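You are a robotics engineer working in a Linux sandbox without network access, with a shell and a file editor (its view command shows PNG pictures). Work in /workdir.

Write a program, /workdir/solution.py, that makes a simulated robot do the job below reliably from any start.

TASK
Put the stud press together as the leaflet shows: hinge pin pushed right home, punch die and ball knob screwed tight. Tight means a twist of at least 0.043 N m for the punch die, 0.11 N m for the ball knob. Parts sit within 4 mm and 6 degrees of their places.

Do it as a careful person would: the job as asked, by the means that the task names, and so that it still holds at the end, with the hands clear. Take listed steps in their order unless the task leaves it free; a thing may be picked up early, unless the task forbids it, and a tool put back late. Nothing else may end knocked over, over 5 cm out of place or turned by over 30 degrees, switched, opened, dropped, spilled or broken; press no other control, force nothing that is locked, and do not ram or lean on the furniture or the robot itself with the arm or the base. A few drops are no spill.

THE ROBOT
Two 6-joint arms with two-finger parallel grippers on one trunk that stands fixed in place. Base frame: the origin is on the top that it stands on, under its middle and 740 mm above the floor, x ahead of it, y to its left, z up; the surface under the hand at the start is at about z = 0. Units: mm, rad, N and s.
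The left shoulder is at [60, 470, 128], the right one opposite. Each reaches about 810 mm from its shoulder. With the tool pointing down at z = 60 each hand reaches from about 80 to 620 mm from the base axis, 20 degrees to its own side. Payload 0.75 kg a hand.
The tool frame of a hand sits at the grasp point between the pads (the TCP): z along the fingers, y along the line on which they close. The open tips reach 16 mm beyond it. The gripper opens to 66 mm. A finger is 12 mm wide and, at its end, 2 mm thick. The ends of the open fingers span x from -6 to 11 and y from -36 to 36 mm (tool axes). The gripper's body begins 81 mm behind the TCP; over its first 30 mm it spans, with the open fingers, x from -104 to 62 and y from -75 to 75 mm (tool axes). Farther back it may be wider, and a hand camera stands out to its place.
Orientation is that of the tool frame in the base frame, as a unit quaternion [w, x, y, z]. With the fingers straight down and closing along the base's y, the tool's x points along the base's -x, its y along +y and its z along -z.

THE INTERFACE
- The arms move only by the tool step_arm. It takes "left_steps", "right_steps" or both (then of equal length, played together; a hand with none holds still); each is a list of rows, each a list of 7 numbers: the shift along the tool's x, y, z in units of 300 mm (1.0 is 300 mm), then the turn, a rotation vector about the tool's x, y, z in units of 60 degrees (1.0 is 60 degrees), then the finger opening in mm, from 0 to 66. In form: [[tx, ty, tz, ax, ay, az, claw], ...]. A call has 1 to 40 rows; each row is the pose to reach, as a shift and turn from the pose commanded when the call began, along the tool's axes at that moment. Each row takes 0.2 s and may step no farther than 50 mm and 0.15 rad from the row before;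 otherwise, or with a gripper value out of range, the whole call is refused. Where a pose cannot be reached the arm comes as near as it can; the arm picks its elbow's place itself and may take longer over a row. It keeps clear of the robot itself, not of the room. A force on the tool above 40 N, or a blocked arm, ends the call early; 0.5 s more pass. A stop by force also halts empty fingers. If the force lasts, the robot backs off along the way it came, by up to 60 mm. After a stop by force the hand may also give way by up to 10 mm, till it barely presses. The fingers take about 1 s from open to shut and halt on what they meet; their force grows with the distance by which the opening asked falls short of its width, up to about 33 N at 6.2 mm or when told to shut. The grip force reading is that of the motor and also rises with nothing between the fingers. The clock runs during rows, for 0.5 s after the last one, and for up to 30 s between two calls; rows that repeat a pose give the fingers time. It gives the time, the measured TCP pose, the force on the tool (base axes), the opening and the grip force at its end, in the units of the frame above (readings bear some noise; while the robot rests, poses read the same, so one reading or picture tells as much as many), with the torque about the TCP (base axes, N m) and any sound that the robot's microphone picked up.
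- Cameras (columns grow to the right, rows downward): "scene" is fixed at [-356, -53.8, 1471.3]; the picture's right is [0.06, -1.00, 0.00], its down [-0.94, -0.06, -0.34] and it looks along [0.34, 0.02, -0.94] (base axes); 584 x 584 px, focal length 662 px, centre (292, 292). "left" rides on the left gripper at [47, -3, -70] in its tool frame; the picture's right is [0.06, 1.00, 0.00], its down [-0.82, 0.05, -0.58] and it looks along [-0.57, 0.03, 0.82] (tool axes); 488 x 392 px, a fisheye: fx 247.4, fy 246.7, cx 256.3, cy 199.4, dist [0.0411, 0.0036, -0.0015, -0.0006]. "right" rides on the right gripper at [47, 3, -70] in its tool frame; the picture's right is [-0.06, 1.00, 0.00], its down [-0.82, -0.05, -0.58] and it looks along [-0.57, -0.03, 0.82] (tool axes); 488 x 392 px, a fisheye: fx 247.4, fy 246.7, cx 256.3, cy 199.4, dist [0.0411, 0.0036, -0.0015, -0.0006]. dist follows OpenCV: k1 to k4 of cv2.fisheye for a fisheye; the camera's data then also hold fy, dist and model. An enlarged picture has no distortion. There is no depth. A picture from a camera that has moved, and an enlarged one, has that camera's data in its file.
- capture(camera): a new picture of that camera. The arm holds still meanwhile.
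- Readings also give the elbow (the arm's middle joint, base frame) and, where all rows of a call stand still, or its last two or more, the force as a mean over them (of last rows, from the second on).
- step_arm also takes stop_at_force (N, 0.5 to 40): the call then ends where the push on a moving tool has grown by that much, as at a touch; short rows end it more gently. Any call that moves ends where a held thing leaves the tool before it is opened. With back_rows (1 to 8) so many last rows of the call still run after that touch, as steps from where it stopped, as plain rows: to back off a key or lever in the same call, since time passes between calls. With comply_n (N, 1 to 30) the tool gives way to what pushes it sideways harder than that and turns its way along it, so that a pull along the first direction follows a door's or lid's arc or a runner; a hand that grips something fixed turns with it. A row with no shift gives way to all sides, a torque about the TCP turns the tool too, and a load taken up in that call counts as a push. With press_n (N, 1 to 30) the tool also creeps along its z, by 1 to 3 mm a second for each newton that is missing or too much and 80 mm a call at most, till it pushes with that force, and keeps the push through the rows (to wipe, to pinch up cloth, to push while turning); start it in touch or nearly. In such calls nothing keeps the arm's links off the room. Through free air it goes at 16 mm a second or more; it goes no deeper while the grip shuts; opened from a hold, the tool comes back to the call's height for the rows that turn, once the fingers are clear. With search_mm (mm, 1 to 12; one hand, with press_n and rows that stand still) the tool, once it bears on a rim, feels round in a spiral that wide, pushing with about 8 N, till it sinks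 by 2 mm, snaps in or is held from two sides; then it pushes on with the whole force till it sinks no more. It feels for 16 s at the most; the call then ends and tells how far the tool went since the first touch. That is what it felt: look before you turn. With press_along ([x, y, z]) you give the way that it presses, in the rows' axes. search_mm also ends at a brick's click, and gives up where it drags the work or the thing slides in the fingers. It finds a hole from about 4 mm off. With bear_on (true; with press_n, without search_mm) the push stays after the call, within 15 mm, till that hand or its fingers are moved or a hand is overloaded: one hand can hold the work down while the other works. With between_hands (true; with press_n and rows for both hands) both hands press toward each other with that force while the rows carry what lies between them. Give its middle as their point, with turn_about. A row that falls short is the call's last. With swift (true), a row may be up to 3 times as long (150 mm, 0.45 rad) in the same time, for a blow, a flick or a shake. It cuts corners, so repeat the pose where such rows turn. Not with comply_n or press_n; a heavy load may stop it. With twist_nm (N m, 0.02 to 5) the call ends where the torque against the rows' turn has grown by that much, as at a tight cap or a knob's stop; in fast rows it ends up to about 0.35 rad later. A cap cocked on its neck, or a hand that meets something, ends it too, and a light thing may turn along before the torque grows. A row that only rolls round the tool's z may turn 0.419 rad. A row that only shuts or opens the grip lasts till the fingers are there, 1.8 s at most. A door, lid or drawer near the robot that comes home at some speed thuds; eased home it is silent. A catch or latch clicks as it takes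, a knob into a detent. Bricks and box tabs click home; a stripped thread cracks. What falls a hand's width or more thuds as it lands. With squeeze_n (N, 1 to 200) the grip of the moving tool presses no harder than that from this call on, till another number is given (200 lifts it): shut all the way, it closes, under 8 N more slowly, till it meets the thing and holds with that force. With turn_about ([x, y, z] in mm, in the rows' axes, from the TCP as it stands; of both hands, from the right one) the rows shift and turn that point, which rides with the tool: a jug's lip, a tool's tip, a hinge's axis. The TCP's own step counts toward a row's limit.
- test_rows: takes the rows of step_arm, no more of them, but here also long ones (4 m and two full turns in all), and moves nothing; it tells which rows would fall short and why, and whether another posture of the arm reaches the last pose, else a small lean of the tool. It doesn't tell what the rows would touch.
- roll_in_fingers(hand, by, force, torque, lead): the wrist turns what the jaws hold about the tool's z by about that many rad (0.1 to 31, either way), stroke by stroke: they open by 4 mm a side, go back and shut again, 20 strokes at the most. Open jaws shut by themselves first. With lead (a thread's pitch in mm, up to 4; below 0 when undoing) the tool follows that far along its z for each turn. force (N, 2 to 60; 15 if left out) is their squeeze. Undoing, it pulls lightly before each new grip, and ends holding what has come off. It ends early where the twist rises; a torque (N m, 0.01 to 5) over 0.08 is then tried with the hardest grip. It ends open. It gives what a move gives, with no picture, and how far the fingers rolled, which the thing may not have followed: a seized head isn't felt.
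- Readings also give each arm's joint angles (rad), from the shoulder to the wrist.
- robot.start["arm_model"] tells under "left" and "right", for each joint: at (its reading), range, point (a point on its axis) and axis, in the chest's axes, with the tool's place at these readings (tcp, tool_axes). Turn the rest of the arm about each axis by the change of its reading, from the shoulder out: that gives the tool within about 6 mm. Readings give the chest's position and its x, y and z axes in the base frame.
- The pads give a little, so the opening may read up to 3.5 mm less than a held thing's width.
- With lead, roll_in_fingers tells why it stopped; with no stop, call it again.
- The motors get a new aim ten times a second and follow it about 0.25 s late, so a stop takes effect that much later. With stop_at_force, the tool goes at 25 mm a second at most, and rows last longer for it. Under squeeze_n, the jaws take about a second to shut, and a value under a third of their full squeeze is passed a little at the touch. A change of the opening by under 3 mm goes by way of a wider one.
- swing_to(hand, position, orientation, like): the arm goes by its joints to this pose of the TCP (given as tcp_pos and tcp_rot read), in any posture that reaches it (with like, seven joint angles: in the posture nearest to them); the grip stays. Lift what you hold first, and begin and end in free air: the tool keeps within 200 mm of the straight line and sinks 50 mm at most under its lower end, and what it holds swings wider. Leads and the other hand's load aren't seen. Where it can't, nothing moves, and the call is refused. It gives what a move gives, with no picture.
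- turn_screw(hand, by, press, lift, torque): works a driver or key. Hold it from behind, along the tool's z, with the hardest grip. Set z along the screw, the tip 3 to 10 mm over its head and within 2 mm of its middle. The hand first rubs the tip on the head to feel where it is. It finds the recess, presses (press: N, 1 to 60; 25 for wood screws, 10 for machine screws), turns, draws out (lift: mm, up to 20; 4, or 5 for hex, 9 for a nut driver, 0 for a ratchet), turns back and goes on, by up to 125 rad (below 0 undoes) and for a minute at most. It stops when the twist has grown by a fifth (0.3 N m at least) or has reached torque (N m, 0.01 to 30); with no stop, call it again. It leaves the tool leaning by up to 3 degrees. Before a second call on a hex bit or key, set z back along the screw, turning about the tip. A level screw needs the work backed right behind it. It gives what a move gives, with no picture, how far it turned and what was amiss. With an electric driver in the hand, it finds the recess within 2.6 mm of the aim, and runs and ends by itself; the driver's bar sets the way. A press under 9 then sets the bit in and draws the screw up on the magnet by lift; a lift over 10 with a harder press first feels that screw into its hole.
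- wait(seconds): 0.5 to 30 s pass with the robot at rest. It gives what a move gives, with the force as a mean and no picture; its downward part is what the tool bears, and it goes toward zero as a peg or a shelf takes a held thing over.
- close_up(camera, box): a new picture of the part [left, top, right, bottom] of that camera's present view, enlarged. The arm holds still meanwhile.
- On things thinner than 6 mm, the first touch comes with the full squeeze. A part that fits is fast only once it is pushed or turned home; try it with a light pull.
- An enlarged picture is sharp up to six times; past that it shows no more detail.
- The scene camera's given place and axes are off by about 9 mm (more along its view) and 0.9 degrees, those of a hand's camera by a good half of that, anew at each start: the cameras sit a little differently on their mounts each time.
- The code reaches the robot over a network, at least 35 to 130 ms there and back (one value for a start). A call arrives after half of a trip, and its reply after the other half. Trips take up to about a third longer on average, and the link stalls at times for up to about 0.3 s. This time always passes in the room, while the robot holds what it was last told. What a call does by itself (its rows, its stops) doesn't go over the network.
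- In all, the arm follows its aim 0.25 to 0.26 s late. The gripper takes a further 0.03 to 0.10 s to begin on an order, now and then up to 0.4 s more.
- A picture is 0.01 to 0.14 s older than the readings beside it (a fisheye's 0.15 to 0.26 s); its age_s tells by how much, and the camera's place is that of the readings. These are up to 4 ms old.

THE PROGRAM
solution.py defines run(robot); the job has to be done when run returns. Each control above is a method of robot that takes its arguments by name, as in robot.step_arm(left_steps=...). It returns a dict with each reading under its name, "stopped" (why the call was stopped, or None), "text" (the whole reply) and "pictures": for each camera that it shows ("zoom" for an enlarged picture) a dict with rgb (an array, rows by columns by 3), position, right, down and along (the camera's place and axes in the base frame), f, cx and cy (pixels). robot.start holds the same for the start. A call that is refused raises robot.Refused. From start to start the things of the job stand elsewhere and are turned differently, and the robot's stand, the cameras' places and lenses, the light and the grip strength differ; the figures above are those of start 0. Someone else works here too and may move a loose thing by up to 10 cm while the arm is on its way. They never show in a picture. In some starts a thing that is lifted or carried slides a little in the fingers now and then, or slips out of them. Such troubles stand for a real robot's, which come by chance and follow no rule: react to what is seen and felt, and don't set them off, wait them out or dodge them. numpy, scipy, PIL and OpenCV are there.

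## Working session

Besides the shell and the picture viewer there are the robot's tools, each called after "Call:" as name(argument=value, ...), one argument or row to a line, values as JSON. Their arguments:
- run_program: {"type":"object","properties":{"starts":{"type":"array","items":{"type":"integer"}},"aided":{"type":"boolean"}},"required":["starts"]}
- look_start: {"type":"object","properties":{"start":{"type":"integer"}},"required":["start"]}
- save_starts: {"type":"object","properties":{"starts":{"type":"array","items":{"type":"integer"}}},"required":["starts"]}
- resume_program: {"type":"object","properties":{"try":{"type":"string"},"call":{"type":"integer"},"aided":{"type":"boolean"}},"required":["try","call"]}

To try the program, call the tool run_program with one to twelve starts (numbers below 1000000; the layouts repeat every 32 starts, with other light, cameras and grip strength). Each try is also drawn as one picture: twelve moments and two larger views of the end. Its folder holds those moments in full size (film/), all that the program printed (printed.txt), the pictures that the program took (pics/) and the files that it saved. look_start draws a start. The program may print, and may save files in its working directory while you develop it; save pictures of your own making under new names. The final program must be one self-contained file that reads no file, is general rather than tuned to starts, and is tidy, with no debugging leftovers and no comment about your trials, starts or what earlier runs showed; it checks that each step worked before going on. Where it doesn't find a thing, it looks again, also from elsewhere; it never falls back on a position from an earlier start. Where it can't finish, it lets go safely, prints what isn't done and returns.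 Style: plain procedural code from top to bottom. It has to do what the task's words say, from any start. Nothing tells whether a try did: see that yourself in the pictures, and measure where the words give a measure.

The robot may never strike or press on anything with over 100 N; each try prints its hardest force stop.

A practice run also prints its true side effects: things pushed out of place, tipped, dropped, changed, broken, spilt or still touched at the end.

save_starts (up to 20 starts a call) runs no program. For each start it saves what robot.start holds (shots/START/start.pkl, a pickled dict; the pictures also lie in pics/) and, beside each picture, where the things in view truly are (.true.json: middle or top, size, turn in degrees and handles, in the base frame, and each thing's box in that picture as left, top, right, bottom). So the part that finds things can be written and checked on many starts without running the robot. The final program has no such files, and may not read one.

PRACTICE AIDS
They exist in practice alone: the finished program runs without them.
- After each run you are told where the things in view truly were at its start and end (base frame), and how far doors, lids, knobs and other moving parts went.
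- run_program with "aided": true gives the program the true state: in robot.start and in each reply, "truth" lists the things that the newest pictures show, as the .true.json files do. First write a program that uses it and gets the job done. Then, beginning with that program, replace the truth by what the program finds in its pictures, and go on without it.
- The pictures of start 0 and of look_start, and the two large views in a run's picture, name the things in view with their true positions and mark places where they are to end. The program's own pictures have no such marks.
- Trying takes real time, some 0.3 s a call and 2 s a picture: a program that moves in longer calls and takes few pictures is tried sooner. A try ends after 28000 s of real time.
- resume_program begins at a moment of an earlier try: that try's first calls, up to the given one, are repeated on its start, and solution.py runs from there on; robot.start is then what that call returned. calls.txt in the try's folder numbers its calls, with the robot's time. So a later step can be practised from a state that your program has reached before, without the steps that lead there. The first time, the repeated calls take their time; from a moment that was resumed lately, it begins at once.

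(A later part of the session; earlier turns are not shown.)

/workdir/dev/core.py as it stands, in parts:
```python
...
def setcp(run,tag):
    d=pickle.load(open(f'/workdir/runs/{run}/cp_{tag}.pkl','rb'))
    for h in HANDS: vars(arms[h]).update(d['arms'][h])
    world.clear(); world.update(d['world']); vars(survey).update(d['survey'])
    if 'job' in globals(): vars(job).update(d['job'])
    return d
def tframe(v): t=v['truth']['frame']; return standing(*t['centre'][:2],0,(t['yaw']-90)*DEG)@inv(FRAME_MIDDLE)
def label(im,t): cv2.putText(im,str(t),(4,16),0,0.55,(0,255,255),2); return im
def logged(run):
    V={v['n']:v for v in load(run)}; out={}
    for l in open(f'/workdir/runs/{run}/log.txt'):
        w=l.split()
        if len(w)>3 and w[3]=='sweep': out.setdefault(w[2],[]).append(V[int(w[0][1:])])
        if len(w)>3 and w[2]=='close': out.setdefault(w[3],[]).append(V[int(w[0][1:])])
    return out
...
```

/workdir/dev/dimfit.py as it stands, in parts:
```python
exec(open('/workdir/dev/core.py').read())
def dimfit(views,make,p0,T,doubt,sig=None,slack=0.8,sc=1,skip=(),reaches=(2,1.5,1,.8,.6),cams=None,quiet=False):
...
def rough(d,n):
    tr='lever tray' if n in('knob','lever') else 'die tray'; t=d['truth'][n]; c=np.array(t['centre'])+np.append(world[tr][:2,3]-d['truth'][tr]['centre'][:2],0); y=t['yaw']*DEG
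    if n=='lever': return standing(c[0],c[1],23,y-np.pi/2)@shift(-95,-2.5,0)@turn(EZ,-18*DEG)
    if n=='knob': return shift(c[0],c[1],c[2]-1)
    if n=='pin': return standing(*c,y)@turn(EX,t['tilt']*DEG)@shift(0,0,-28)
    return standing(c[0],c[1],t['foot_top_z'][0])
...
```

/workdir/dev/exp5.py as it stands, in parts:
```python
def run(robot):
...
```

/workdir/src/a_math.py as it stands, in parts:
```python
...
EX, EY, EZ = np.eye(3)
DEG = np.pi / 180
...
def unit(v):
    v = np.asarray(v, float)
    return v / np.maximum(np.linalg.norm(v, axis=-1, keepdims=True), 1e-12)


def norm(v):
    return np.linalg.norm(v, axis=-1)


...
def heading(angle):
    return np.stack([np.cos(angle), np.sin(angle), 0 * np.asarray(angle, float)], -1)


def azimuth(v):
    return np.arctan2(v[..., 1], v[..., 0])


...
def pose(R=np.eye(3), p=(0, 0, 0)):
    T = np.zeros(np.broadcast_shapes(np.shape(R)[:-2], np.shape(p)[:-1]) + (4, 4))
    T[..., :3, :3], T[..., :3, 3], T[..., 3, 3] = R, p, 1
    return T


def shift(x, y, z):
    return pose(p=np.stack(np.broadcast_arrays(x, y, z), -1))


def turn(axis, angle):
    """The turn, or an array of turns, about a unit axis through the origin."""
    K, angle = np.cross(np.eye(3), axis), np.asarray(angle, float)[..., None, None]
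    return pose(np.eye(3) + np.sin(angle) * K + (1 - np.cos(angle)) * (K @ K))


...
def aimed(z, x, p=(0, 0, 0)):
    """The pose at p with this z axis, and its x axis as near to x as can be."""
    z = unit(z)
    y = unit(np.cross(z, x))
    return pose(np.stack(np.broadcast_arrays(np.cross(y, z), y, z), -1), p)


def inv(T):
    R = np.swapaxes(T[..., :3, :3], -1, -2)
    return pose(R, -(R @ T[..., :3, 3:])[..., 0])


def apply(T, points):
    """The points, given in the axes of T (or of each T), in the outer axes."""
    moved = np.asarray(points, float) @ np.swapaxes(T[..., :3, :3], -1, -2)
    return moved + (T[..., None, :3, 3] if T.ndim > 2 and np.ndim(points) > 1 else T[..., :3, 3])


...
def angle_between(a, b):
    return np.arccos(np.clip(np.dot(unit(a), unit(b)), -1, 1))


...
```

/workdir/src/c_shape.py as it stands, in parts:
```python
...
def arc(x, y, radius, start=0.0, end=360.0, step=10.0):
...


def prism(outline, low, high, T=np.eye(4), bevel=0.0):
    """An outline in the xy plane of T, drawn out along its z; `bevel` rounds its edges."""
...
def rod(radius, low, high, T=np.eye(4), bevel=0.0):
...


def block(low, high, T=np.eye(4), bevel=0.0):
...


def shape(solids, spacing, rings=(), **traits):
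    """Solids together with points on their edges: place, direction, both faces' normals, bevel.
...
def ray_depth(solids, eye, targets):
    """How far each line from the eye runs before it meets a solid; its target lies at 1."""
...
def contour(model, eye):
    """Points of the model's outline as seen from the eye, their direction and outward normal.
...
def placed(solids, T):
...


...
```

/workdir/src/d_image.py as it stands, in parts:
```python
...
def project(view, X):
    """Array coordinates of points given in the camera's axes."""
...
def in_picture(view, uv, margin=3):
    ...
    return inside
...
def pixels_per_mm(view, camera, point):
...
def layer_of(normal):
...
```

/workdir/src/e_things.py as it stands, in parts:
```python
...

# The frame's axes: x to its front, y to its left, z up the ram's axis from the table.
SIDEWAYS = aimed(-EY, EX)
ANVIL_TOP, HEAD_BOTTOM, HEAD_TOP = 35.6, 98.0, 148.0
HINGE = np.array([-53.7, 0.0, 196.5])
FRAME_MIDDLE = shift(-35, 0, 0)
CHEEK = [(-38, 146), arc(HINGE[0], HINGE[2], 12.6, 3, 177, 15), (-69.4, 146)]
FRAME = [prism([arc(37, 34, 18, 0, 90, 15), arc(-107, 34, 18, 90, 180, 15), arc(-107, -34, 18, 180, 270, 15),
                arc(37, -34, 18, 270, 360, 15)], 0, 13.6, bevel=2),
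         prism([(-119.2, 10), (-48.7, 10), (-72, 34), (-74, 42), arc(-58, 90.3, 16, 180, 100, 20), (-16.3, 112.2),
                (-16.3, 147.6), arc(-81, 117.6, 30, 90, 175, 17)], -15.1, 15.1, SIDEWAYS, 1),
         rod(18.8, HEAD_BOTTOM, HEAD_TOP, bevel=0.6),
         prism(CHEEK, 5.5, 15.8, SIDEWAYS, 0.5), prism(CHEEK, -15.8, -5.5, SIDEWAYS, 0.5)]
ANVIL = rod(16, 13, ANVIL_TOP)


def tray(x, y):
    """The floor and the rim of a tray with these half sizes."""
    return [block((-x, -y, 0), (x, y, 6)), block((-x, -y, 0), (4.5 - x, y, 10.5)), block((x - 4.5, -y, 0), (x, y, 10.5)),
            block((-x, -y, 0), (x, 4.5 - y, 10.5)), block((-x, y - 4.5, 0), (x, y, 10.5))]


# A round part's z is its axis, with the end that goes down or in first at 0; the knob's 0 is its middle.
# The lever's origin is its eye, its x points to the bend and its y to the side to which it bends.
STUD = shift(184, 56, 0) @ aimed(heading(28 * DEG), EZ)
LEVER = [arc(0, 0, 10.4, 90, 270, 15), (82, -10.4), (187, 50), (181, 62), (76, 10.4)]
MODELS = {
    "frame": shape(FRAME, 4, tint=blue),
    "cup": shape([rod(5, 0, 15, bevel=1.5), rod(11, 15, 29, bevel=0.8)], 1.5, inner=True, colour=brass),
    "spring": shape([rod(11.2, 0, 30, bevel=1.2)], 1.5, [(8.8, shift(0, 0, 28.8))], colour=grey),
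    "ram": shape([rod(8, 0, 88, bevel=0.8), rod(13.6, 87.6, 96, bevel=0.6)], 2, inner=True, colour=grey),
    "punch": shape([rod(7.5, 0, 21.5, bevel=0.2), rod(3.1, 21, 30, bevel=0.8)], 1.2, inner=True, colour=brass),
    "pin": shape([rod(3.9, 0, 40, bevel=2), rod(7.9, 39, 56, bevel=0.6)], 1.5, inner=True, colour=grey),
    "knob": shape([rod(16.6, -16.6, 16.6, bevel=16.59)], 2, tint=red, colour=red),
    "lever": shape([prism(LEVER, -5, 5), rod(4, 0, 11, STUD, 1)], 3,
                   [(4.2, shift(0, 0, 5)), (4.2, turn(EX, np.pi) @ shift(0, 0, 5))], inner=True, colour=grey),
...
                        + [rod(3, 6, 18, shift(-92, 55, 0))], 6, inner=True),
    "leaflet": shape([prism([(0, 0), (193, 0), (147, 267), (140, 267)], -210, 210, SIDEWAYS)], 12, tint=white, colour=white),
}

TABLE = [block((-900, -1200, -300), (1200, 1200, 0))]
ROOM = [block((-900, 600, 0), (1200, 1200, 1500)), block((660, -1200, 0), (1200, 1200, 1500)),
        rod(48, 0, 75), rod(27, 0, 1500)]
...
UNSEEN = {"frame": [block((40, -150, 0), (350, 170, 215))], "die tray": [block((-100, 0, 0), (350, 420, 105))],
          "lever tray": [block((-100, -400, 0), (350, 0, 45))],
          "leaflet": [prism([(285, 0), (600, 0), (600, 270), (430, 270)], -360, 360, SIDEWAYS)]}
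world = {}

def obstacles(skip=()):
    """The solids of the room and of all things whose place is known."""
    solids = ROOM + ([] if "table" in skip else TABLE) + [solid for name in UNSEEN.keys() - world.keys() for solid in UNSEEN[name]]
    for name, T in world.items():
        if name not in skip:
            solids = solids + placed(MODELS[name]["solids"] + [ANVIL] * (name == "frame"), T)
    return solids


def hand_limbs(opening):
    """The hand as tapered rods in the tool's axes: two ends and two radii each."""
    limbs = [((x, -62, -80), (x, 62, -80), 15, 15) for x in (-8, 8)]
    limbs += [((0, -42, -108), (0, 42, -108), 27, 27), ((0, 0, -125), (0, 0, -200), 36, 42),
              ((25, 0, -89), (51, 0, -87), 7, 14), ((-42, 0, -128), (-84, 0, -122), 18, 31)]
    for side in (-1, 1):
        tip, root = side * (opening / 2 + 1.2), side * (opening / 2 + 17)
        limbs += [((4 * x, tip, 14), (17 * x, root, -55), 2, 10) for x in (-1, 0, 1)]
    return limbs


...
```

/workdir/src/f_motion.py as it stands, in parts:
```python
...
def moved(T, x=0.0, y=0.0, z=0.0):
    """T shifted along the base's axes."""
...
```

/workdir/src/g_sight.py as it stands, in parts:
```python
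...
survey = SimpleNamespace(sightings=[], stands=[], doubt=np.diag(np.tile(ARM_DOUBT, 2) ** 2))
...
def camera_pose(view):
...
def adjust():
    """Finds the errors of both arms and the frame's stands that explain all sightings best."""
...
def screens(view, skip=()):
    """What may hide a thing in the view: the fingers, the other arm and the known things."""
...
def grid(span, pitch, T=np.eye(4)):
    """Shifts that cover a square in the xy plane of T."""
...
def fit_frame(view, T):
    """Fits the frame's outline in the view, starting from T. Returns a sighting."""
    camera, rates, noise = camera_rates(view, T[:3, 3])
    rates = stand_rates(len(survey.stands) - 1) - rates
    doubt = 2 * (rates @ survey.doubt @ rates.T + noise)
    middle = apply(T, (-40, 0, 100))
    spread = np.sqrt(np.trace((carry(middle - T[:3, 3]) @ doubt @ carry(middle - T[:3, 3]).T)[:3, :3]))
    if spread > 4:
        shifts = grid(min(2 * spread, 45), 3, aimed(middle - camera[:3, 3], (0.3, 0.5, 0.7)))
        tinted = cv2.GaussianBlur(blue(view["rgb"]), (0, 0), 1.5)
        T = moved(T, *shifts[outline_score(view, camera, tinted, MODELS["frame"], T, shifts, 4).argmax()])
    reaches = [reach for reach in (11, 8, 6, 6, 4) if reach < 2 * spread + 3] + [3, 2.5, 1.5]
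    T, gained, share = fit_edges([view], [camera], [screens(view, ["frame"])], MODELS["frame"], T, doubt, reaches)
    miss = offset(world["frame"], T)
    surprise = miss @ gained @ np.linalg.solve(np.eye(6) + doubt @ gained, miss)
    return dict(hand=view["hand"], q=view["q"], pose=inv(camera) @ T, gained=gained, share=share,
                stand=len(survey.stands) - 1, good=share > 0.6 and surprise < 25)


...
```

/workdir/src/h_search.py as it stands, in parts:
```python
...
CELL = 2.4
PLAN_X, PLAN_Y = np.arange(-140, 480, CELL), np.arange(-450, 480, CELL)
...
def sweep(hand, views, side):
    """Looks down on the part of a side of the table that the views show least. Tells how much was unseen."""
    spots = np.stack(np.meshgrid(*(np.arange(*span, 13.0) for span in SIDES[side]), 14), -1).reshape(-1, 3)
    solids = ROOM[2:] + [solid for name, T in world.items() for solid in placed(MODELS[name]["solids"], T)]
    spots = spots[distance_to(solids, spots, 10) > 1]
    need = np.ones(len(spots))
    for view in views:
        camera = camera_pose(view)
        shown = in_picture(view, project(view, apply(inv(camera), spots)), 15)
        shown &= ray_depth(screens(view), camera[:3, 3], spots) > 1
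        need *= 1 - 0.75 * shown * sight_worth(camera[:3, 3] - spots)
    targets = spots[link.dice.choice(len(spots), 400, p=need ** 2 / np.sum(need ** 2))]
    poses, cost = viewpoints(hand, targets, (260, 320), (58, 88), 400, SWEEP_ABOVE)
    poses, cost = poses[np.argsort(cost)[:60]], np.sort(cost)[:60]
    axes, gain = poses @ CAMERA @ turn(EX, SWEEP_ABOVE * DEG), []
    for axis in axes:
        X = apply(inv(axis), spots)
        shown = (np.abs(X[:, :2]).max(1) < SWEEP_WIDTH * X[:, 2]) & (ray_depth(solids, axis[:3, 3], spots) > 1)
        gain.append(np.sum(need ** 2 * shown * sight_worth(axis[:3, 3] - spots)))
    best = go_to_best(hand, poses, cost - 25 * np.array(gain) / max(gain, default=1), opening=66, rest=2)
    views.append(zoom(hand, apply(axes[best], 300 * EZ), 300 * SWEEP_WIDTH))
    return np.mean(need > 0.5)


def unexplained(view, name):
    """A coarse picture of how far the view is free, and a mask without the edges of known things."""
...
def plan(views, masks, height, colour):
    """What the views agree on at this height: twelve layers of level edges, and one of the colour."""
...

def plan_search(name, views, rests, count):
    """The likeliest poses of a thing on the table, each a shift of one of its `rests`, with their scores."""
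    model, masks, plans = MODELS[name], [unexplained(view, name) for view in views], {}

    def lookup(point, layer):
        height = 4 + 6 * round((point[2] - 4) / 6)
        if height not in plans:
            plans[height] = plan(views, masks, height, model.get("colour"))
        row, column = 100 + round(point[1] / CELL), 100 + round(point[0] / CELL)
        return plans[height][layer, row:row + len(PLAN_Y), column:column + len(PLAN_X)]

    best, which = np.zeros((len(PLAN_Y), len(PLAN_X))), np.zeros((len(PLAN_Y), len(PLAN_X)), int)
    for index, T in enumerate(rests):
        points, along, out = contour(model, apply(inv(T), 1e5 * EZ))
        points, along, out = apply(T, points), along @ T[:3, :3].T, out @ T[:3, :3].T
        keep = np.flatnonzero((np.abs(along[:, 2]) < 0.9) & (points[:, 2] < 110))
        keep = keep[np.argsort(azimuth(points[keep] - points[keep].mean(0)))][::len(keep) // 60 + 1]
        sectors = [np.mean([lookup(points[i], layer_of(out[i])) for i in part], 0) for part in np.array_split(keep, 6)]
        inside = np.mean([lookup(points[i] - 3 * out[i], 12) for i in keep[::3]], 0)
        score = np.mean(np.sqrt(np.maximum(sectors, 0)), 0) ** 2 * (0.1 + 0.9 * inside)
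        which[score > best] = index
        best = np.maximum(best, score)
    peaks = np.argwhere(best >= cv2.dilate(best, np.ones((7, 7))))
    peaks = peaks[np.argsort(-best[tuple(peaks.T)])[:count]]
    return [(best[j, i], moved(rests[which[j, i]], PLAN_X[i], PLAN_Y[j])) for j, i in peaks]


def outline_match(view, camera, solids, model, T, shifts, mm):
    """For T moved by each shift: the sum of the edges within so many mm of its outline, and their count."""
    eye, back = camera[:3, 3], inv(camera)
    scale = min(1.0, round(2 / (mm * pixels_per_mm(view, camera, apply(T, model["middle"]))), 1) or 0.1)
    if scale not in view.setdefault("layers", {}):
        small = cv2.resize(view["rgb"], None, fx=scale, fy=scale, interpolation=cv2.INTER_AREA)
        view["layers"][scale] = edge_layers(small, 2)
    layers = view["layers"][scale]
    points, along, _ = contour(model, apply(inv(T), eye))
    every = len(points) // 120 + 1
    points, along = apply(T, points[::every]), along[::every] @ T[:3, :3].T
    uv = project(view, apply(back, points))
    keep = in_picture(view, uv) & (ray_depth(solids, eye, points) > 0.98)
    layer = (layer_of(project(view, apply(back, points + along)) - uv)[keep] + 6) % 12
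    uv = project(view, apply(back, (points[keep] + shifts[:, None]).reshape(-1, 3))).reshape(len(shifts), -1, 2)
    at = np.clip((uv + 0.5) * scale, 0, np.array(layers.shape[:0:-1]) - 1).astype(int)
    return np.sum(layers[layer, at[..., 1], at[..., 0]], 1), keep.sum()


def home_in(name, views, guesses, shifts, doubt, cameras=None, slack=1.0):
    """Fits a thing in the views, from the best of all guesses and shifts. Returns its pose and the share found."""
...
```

View /tmp/m.png

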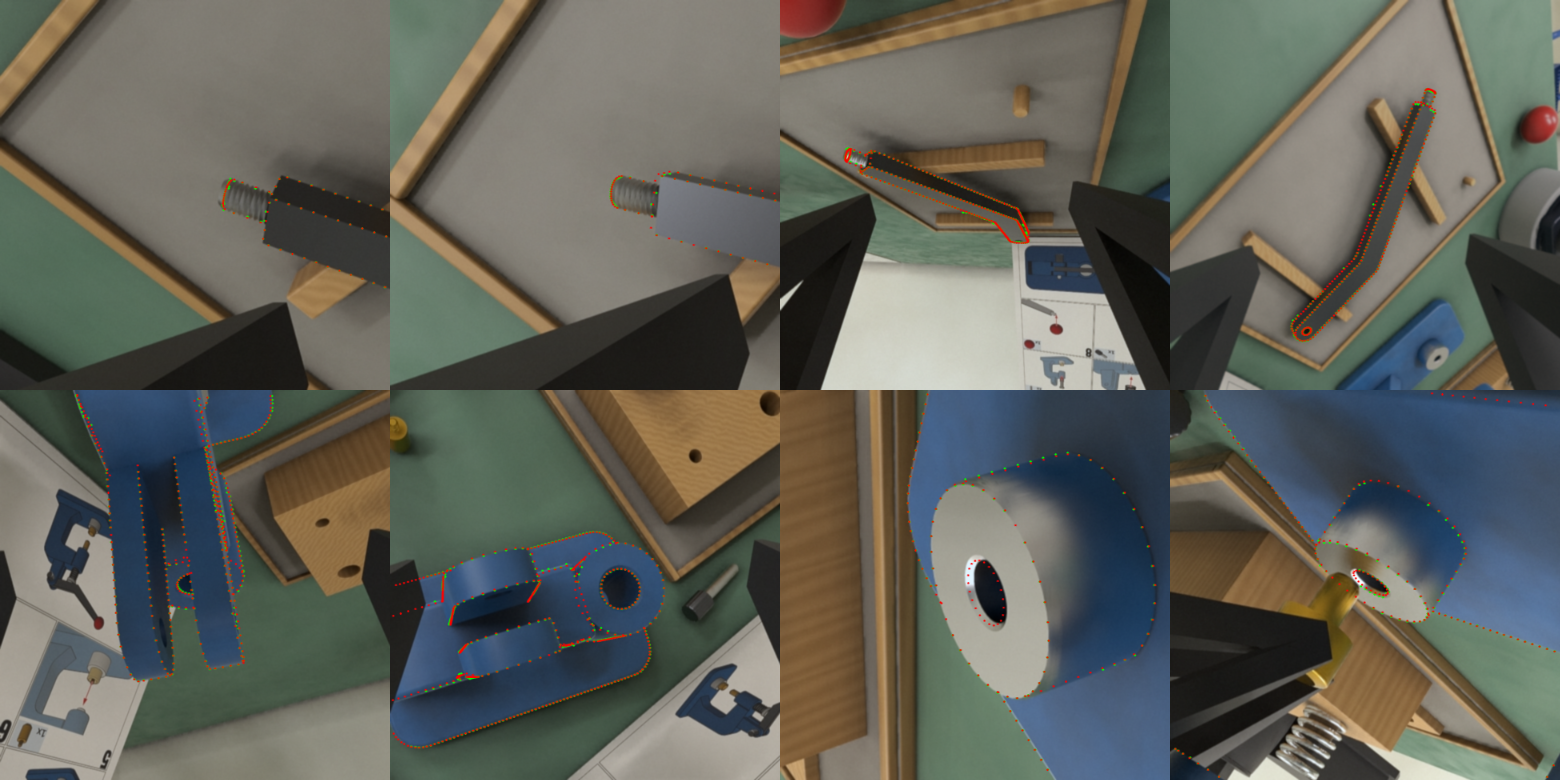

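```bash
cd /workdir && python3 - <<'E'
s=open('src/e_things.py').read()
a=s.index("# The frame's axes"); b=s.index('TABLE = [')
s=s[:a]+'''# The frame's axes: x to its front, y to its left, z up the ram's axis from the table.
SIDEWAYS = aimed(-EY, EX)
ANVIL_TOP, HEAD_BOTTOM, HEAD_TOP = 35.1, 99.9, 149.7
HINGE = np.array([-53.6, 0.0, 198.3])
FRAME_MIDDLE = shift(-35, 0, 0)
CHEEK = [(-38, 148), arc(HINGE[0], HINGE[2], 12.9, 3, 177, 15), (-69.4, 148)]
FRAME = [prism([arc(37, 34, 18, 0, 90, 15), arc(-107, 34, 18, 90, 180, 15), arc(-107, -34, 18, 180, 270, 15),
                arc(37, -34, 18, 270, 360, 15)], 1.8, 15.4, bevel=2),
         prism([(-119.2, 12), (-48.9, 12), (-72, 35.8), (-74, 43.8), arc(-58, 92.1, 16, 180, 100, 20), (-16.3, 114),
                (-16.3, 149.4), arc(-81, 119.4, 30, 90, 175, 17)], -15.1, 15.1, SIDEWAYS, 1),
         rod(18.8, HEAD_BOTTOM, HEAD_TOP, bevel=0.6),
         prism(CHEEK, 5.4, 15.3, SIDEWAYS, 0.5), prism(CHEEK, -15.3, -5.4, SIDEWAYS, 0.5)]
FRAME_OUTLINE = shape(FRAME, 4, tint=blue)
FRAME_HOLES = [(5.4, shift(0, 0, ANVIL_TOP)), (8.4, shift(0, 0, HEAD_TOP)), (8.4, aimed(-EZ, EX, HEAD_BOTTOM * EZ))]
FRAME_HOLES += [(4.1, aimed(side * EY, EX, HINGE + side * 15.3 * EY)) for side in (-1, 1)]

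# A round part's z is its axis, with the end that is low or goes in first at 0; the knob's 0 is its middle.
# The lever's origin is its eye; its x points to the bend and its y to the side to which it bends.
STUD = aimed(heading(30 * DEG), EZ, (186.3, 62.7, 0))
LEVER = [arc(0, 0, 10.1, 90, 270, 15), (80.8, -10), (189.8, 56.6), (182.8, 68.8), (75.1, 10)]


def tray(x, y):
    """The floor and the rim of a tray with these half sizes."""
    rims = [((-x, -y), (4.5 - x, y)), ((x - 4.5, -y), (x, y)), ((-x, -y), (x, 4.5 - y)), ((-x, y - 4.5), (x, y))]
    return [block((-x, -y, 0), (x, y, 6))] + [block((*a, 0), (*b, 11)) for a, b in rims]


MODELS = {
    "frame": shape(FRAME + [rod(17.8, 15, ANVIL_TOP)], 2.5, FRAME_HOLES, inner=True),
    "cup": shape([rod(5, 0, 16, bevel=1.2), rod(11, 15, 28.8, bevel=0.8)], 1.5, inner=True, colour=brass),
    "spring": shape([rod(11.2, 0, 29.6, bevel=1.2)], 1.5, [(8.9, shift(0, 0, 28.4)), (8.9, aimed(-EZ, EX, 1.2 * EZ))],
                    colour=grey),
    "ram": shape([rod(8, 0, 88.5, bevel=0.8), rod(13.6, 87.7, 95.8, bevel=0.6)], 2, inner=True, colour=grey),
    "punch": shape([rod(7.55, 1, 21, bevel=0.2), rod(2.95, 20, 30, bevel=0.8)], 1.2, inner=True, colour=brass),
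    "pin": shape([rod(3.9, 0, 41, bevel=2), rod(7.85, 38.6, 56.2, bevel=0.6)], 1.5, inner=True, colour=grey),
    "knob": shape([rod(16.45, -16.45, 16.45, bevel=16.44)], 2, colour=red),
    "lever": shape([prism(LEVER, -5, 5), rod(3.85, -1, 11, STUD, 1)], 3,
                   [(4.2, shift(0, 0, 5)), (4.2, aimed(-EZ, EX, -5 * EZ))], inner=True, colour=grey),
    "die tray": shape(tray(112.5, 80) + [block((-40, -60, 6), (80, 60, 46)), block((-95, -20, 6), (-65, 20, 14))], 5,
                      [(8.4, shift(55, 35, 46)), (4.4, shift(55, -35, 46)), (7.9, shift(-80, 0, 14))], inner=True),
    "lever tray": shape(tray(140, 95) + [block((x - 5, -62, 6), (x + 5, 62, 18)) for x in (-50, 80)]
                        + [rod(3, 6, 18, shift(-92, 55, 0))], 6, inner=True),
    "leaflet": shape([prism([(0, 0), (193, 0), (147, 267), (140, 267)], -210, 210, SIDEWAYS)], 5,
                     tint=white, colour=white),
}

'''+s[b:]
s=s.replace('placed(MODELS[name]["solids"] + [ANVIL] * (name == "frame"), T)','placed(MODELS[name]["solids"], T)')
open('src/e_things.py','w').write(s)
s=open('src/g_sight.py').read().replace('MODELS["frame"]','FRAME_OUTLINE'); open('src/g_sight.py','w').write(s)
s=open('dev/core.py').read().replace("    if 'job' in globals(): vars(job).update(d['job'])\n    return d","""    if 'job' in globals(): vars(job).update(d['job'])
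    if int(run[:3])<=15:
        for g in survey.sightings: g['pose']=g['pose']@shift(0,0,-1.8)
        adjust()
    return d"""); open('dev/core.py','w').write(s)
s=open('src/h_search.py').read()
a=s.index('def plan_search'); b=s.index('def outline_match')
s=s[:a]+'''def ground_heights(skip):
    """The height of the known things over each cell of the plan."""
    cells = np.stack(np.meshgrid(PLAN_X, PLAN_Y, 0), -1).reshape(-1, 3)
    depth = ray_depth(obstacles(skip, False), 1e6 * EZ, cells)
    return np.float32(1e6 * (1 - depth)).reshape(len(PLAN_Y), -1)


def plan_search(name, views, rests, heights, count):
    """The likeliest poses of a thing, with their scores: one of its `rests`, on ground of one of the heights."""
    model, masks, plans = MODELS[name], [unexplained(view, name) for view in views], {}
    ground, reach = ground_heights([name]), 2 * round(0.6 * model["radius"] / CELL) + 1
    lowest, highest = cv2.erode(ground, np.ones((3, 3))), cv2.dilate(ground, np.ones((reach, reach)))

    def lookup(point, layer):
        height = 4 + 6 * round((point[2] - 4) / 6)
        if height not in plans:
            plans[height] = plan(views, masks, height, model.get("colour"))
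        row, column = 100 + round(point[1] / CELL), 100 + round(point[0] / CELL)
        return plans[height][layer, row:row + len(PLAN_Y), column:column + len(PLAN_X)]

    best, which = np.zeros(ground.shape), np.zeros(ground.shape, int)
    poses = [(moved(T, z=height), height) for height in heights for T in rests]
    for index, (T, height) in enumerate(poses):
        points, along, out = contour(model, apply(inv(T), 1e5 * EZ))
        points, along, out = apply(T, points), along @ T[:3, :3].T, out @ T[:3, :3].T
        keep = np.flatnonzero((np.abs(along[:, 2]) < 0.9) & (points[:, 2] < 110 + height))
        keep = keep[np.argsort(azimuth(points[keep] - points[keep].mean(0)))][::len(keep) // 60 + 1]
        sectors = [np.mean([lookup(points[i], layer_of(out[i])) for i in part], 0) for part in np.array_split(keep, 6)]
        inside = np.mean([lookup(points[i] - 3 * out[i], 12) for i in keep[::3]], 0)
        score = np.mean(np.sqrt(np.maximum(sectors, 0)), 0) ** 2 * (0.1 + 0.9 * inside)
        score *= (lowest < height + 3) & (highest > height - 3)
        which[score > best] = index
        best = np.maximum(best, score)
    peaks = np.argwhere(best >= cv2.dilate(best, np.ones((7, 7))))
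    peaks = peaks[np.argsort(-best[tuple(peaks.T)])[:count]]
    return [(best[j, i], moved(poses[which[j, i]][0], PLAN_X[i], PLAN_Y[j])) for j, i in peaks]


'''+s[b:]
s+='''

def resting(name, tilt, height, step=360):
    """Poses of a thing tilted about its y with its middle over the origin, turned in steps of so many degrees."""
    T = turn(EY, tilt * DEG) @ shift(*-MODELS[name]["middle"])
    return list(shift(0, 0, height) @ turn(EZ, np.arange(0, 360, step) * DEG) @ T)


# How each thing rests, on ground of which heights.
RESTS = {"die tray": (list(turn(EZ, np.arange(0, 360, 4) * DEG)), [0]),
         "lever tray": (list(turn(EZ, np.arange(0, 360, 4) * DEG)), [0]),
         "lever": (resting("lever", 0, 5, 3), [18]), "ram": ([np.eye(4)], [0, 6]), "punch": ([np.eye(4)], [0, 6]),
         "cup": ([shift(0, 0, -15)], [46]), "spring": ([np.eye(4)], [46]), "knob": ([shift(0, 0, 15)], [0, 6]),
         "pin": (resting("pin", 87, 7, 12), [0, 6, 10])}


def rest_doubt(name):
    """How far a thing that was seen roughly may be from where it seemed to be."""
    lean = 0.15 if name == "pin" else 0.004
    return np.diag([4, 4, 3 if name == "pin" else 1.2, lean, lean, 0.12]) ** 2


def near_poses(name, T):
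    """T and the same turned a little about the thing's middle."""
    middle = pose(p=apply(T, MODELS[name]["middle"]))
    yaws = (0, -2, 2) if MODELS[name]["radius"] > 80 else (0, -6, 6) if abs(T[2, 2]) < 0.7 else (0,)
    tilts = (0, -12, 12) if name == "pin" else (0,)
    level = unit(np.cross(EZ, T[:3, 2]))
    return [middle @ turn(EZ, yaw * DEG) @ turn(level, tilt * DEG) @ inv(middle) @ T for yaw in yaws for tilt in tilts]


def showing(views, name, T, count):
    """The views that show the most of a thing at T."""
    rim, worth = apply(T, MODELS[name]["edges"][::len(MODELS[name]["edges"]) // 40 + 1, :3]), []
    for view in views:
        camera = camera_pose(view)
        shown = in_picture(view, project(view, apply(inv(camera), rim)))
        shown &= ray_depth(screens(view, [name]), camera[:3, 3], rim) > 0.98
        worth.append(shown.mean() * np.sqrt(pixels_per_mm(view, camera, rim.mean(0))))
    return [views[i] for i in np.argsort(worth)[::-1][:count] if worth[i] > 0.3 * max(worth)]


def spot(name, views, rests, heights):
    """Where the views show a thing: the candidates with their scores, the best first."""
    found = []
    for score, T in plan_search(name, views, rests, heights, 1 if "tray" in name else 5):
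        best = showing(views, name, T, 4)
        if score > 0.04 and best:
            T, share = home_in(name, best, near_poses(name, T), grid(4, 1.3), rest_doubt(name))
            found.append((score * share ** 2, score, share, T))
    return sorted(found, key=lambda item: -item[0])
'''
open('src/h_search.py','w').write(s)
s=open('src/e_things.py').read()
a=s.index('def obstacles('); b=s.index('def hand_limbs')
s=s[:a]+'''def obstacles(skip=(), unseen=True):
    """The solids of the room and of the things on the table."""
    solids = ROOM + TABLE * ("table" not in skip)
    solids += [solid for name in UNSEEN if unseen and name not in world for solid in UNSEEN[name]]
    return solids + [solid for name, T in world.items() if name not in skip for solid in placed(MODELS[name]["solids"], T)]


'''+s[b:]
open('src/e_things.py','w').write(s)
E
cat > dev/t2.py <<'E'
exec(open('/workdir/dev/dimfit.py').read())
for s in map(int,sys.argv[2:]):
    d=setcp(f'015_start{s}','seen'); G=logged(f'015_start{s}'); ref={n:rough(d,n) for n in RESTS if 'tray' not in n}; ref.update({n:world.pop(n) for n in('die tray','lever tray')}); K=int(sys.argv[1])
    print('start',s,end=': '); t=time.time()
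    for n in ('die tray','cup','spring','ram','punch','pin','lever tray','lever','knob'):
        vs=G['right' if n in('lever tray','lever','knob') else 'left'][:K]; r=spot(n,vs,*RESTS[n]); m=MODELS[n]['middle']
        e=[norm(apply(k[3],m)-apply(ref[n],m))+20*angle_between(k[3][:3,2],ref[n][:3,2]) for k in r]
        good=[k for k,x in zip(r,e) if x<9]; bad=[k for k,x in zip(r,e) if x>=9]
        f=lambda k: '%d*%d'%(k[0][1]*100,k[0][2]*100) if k else '-'
        print(n[:3],f(good),'/',f(bad),'' if e and e[0]<9 else 'XX',end='| ')
        if good: world[n]=good[0][3]
    print(round(time.time()-t))
E
(python3 dev/t2.py 6 0 5 6 7 8 > /tmp/o1 & python3 dev/t2.py 6 10 11 12 13 14 > /tmp/o2; wait); cat /tmp/o1 /tmp/o2
```

```text
start 0: die 55*79 / - | cup 46*90 / 4*71 | spr 40*82 / 28*28 | ram 48*81 / 14*30 | pun 36*71 / - | pin - / 32*73 XX| lev 55*64 / - | lev 48*82 / 24*26 | kno 54*97 / - | 25
start 5: die 51*74 / - | cup 42*86 / 4*69 | spr 30*90 / 21*24 | ram 37*100 / 12*26 | pun 31*68 / - | pin 35*51 / 31*48 | lev 53*64 / - | lev 49*77 / 22*21 | kno 57*97 / - | 25
start 6: die 58*87 / - | cup 44*86 / 4*84 | spr 32*85 / 11*46 | ram 46*77 / 17*33 | pun 22*72 / - | pin 28*84 / 28*53 | lev 48*61 / - | lev 41*83 / 22*35 | kno 52*89 / - | 24
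start 7: die 51*78 / - | cup 33*85 / - | spr 36*86 / 22*23 | ram 52*91 / 14*22 | pun 23*80 / - | pin 34*74 / 35*42 | lev 52*76 / - | lev 43*83 / 22*24 | kno 55*98 / - | 26
start 8: die 53*78 / - | cup 45*81 / 4*73 | spr 34*95 / 11*32 | ram 47*83 / 11*36 | pun 30*74 / - | pin - / 25*49 XX| lev 49*68 / - | lev 43*80 / 25*31 | kno 55*100 / - | 25
start 10: die 53*75 / - | cup 44*93 / 4*76 | spr 37*85 / 13*28 | ram 42*81 / 14*28 | pun 37*82 / - | pin - / 35*45 XX| lev 48*64 / - | lev 42*84 / 24*22 | kno 54*86 / - | 25
start 11: die 55*79 / - | cup 33*93 / 4*75 | spr 33*88 / 8*31 | ram 52*75 / 27*40 | pun 26*88 / - | pin 31*66 / 30*45 | lev 49*73 / - | lev - / 40*75 XX| kno 56*94 / - | 26
start 12: die 56*77 / - | cup 38*87 / 5*19 | spr 35*75 / 24*27 | ram 44*75 / 16*20 | pun 28*76 / - | pin - / 32*41 XX| lev 52*63 / - | lev 45*81 / 23*27 | kno 60*92 / - | 24
start 13: die 54*77 / - | cup 40*89 / 4*63 | spr 38*80 / 9*47 | ram 40*75 / 13*31 | pun 34*78 / - | pin 35*69 / 31*64 | lev 53*77 / - | lev 46*75 / 18*25 | kno 54*93 / - | 26
start 14: die 53*78 / - | cup 40*79 / 4*28 | spr 37*68 / 15*38 | ram 23*64 / 23*25 | pun 35*62 / - | pin - / 28*45 XX| lev 48*75 / - | lev 36*85 / 25*38 | kno 63*99 / - | 23
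```

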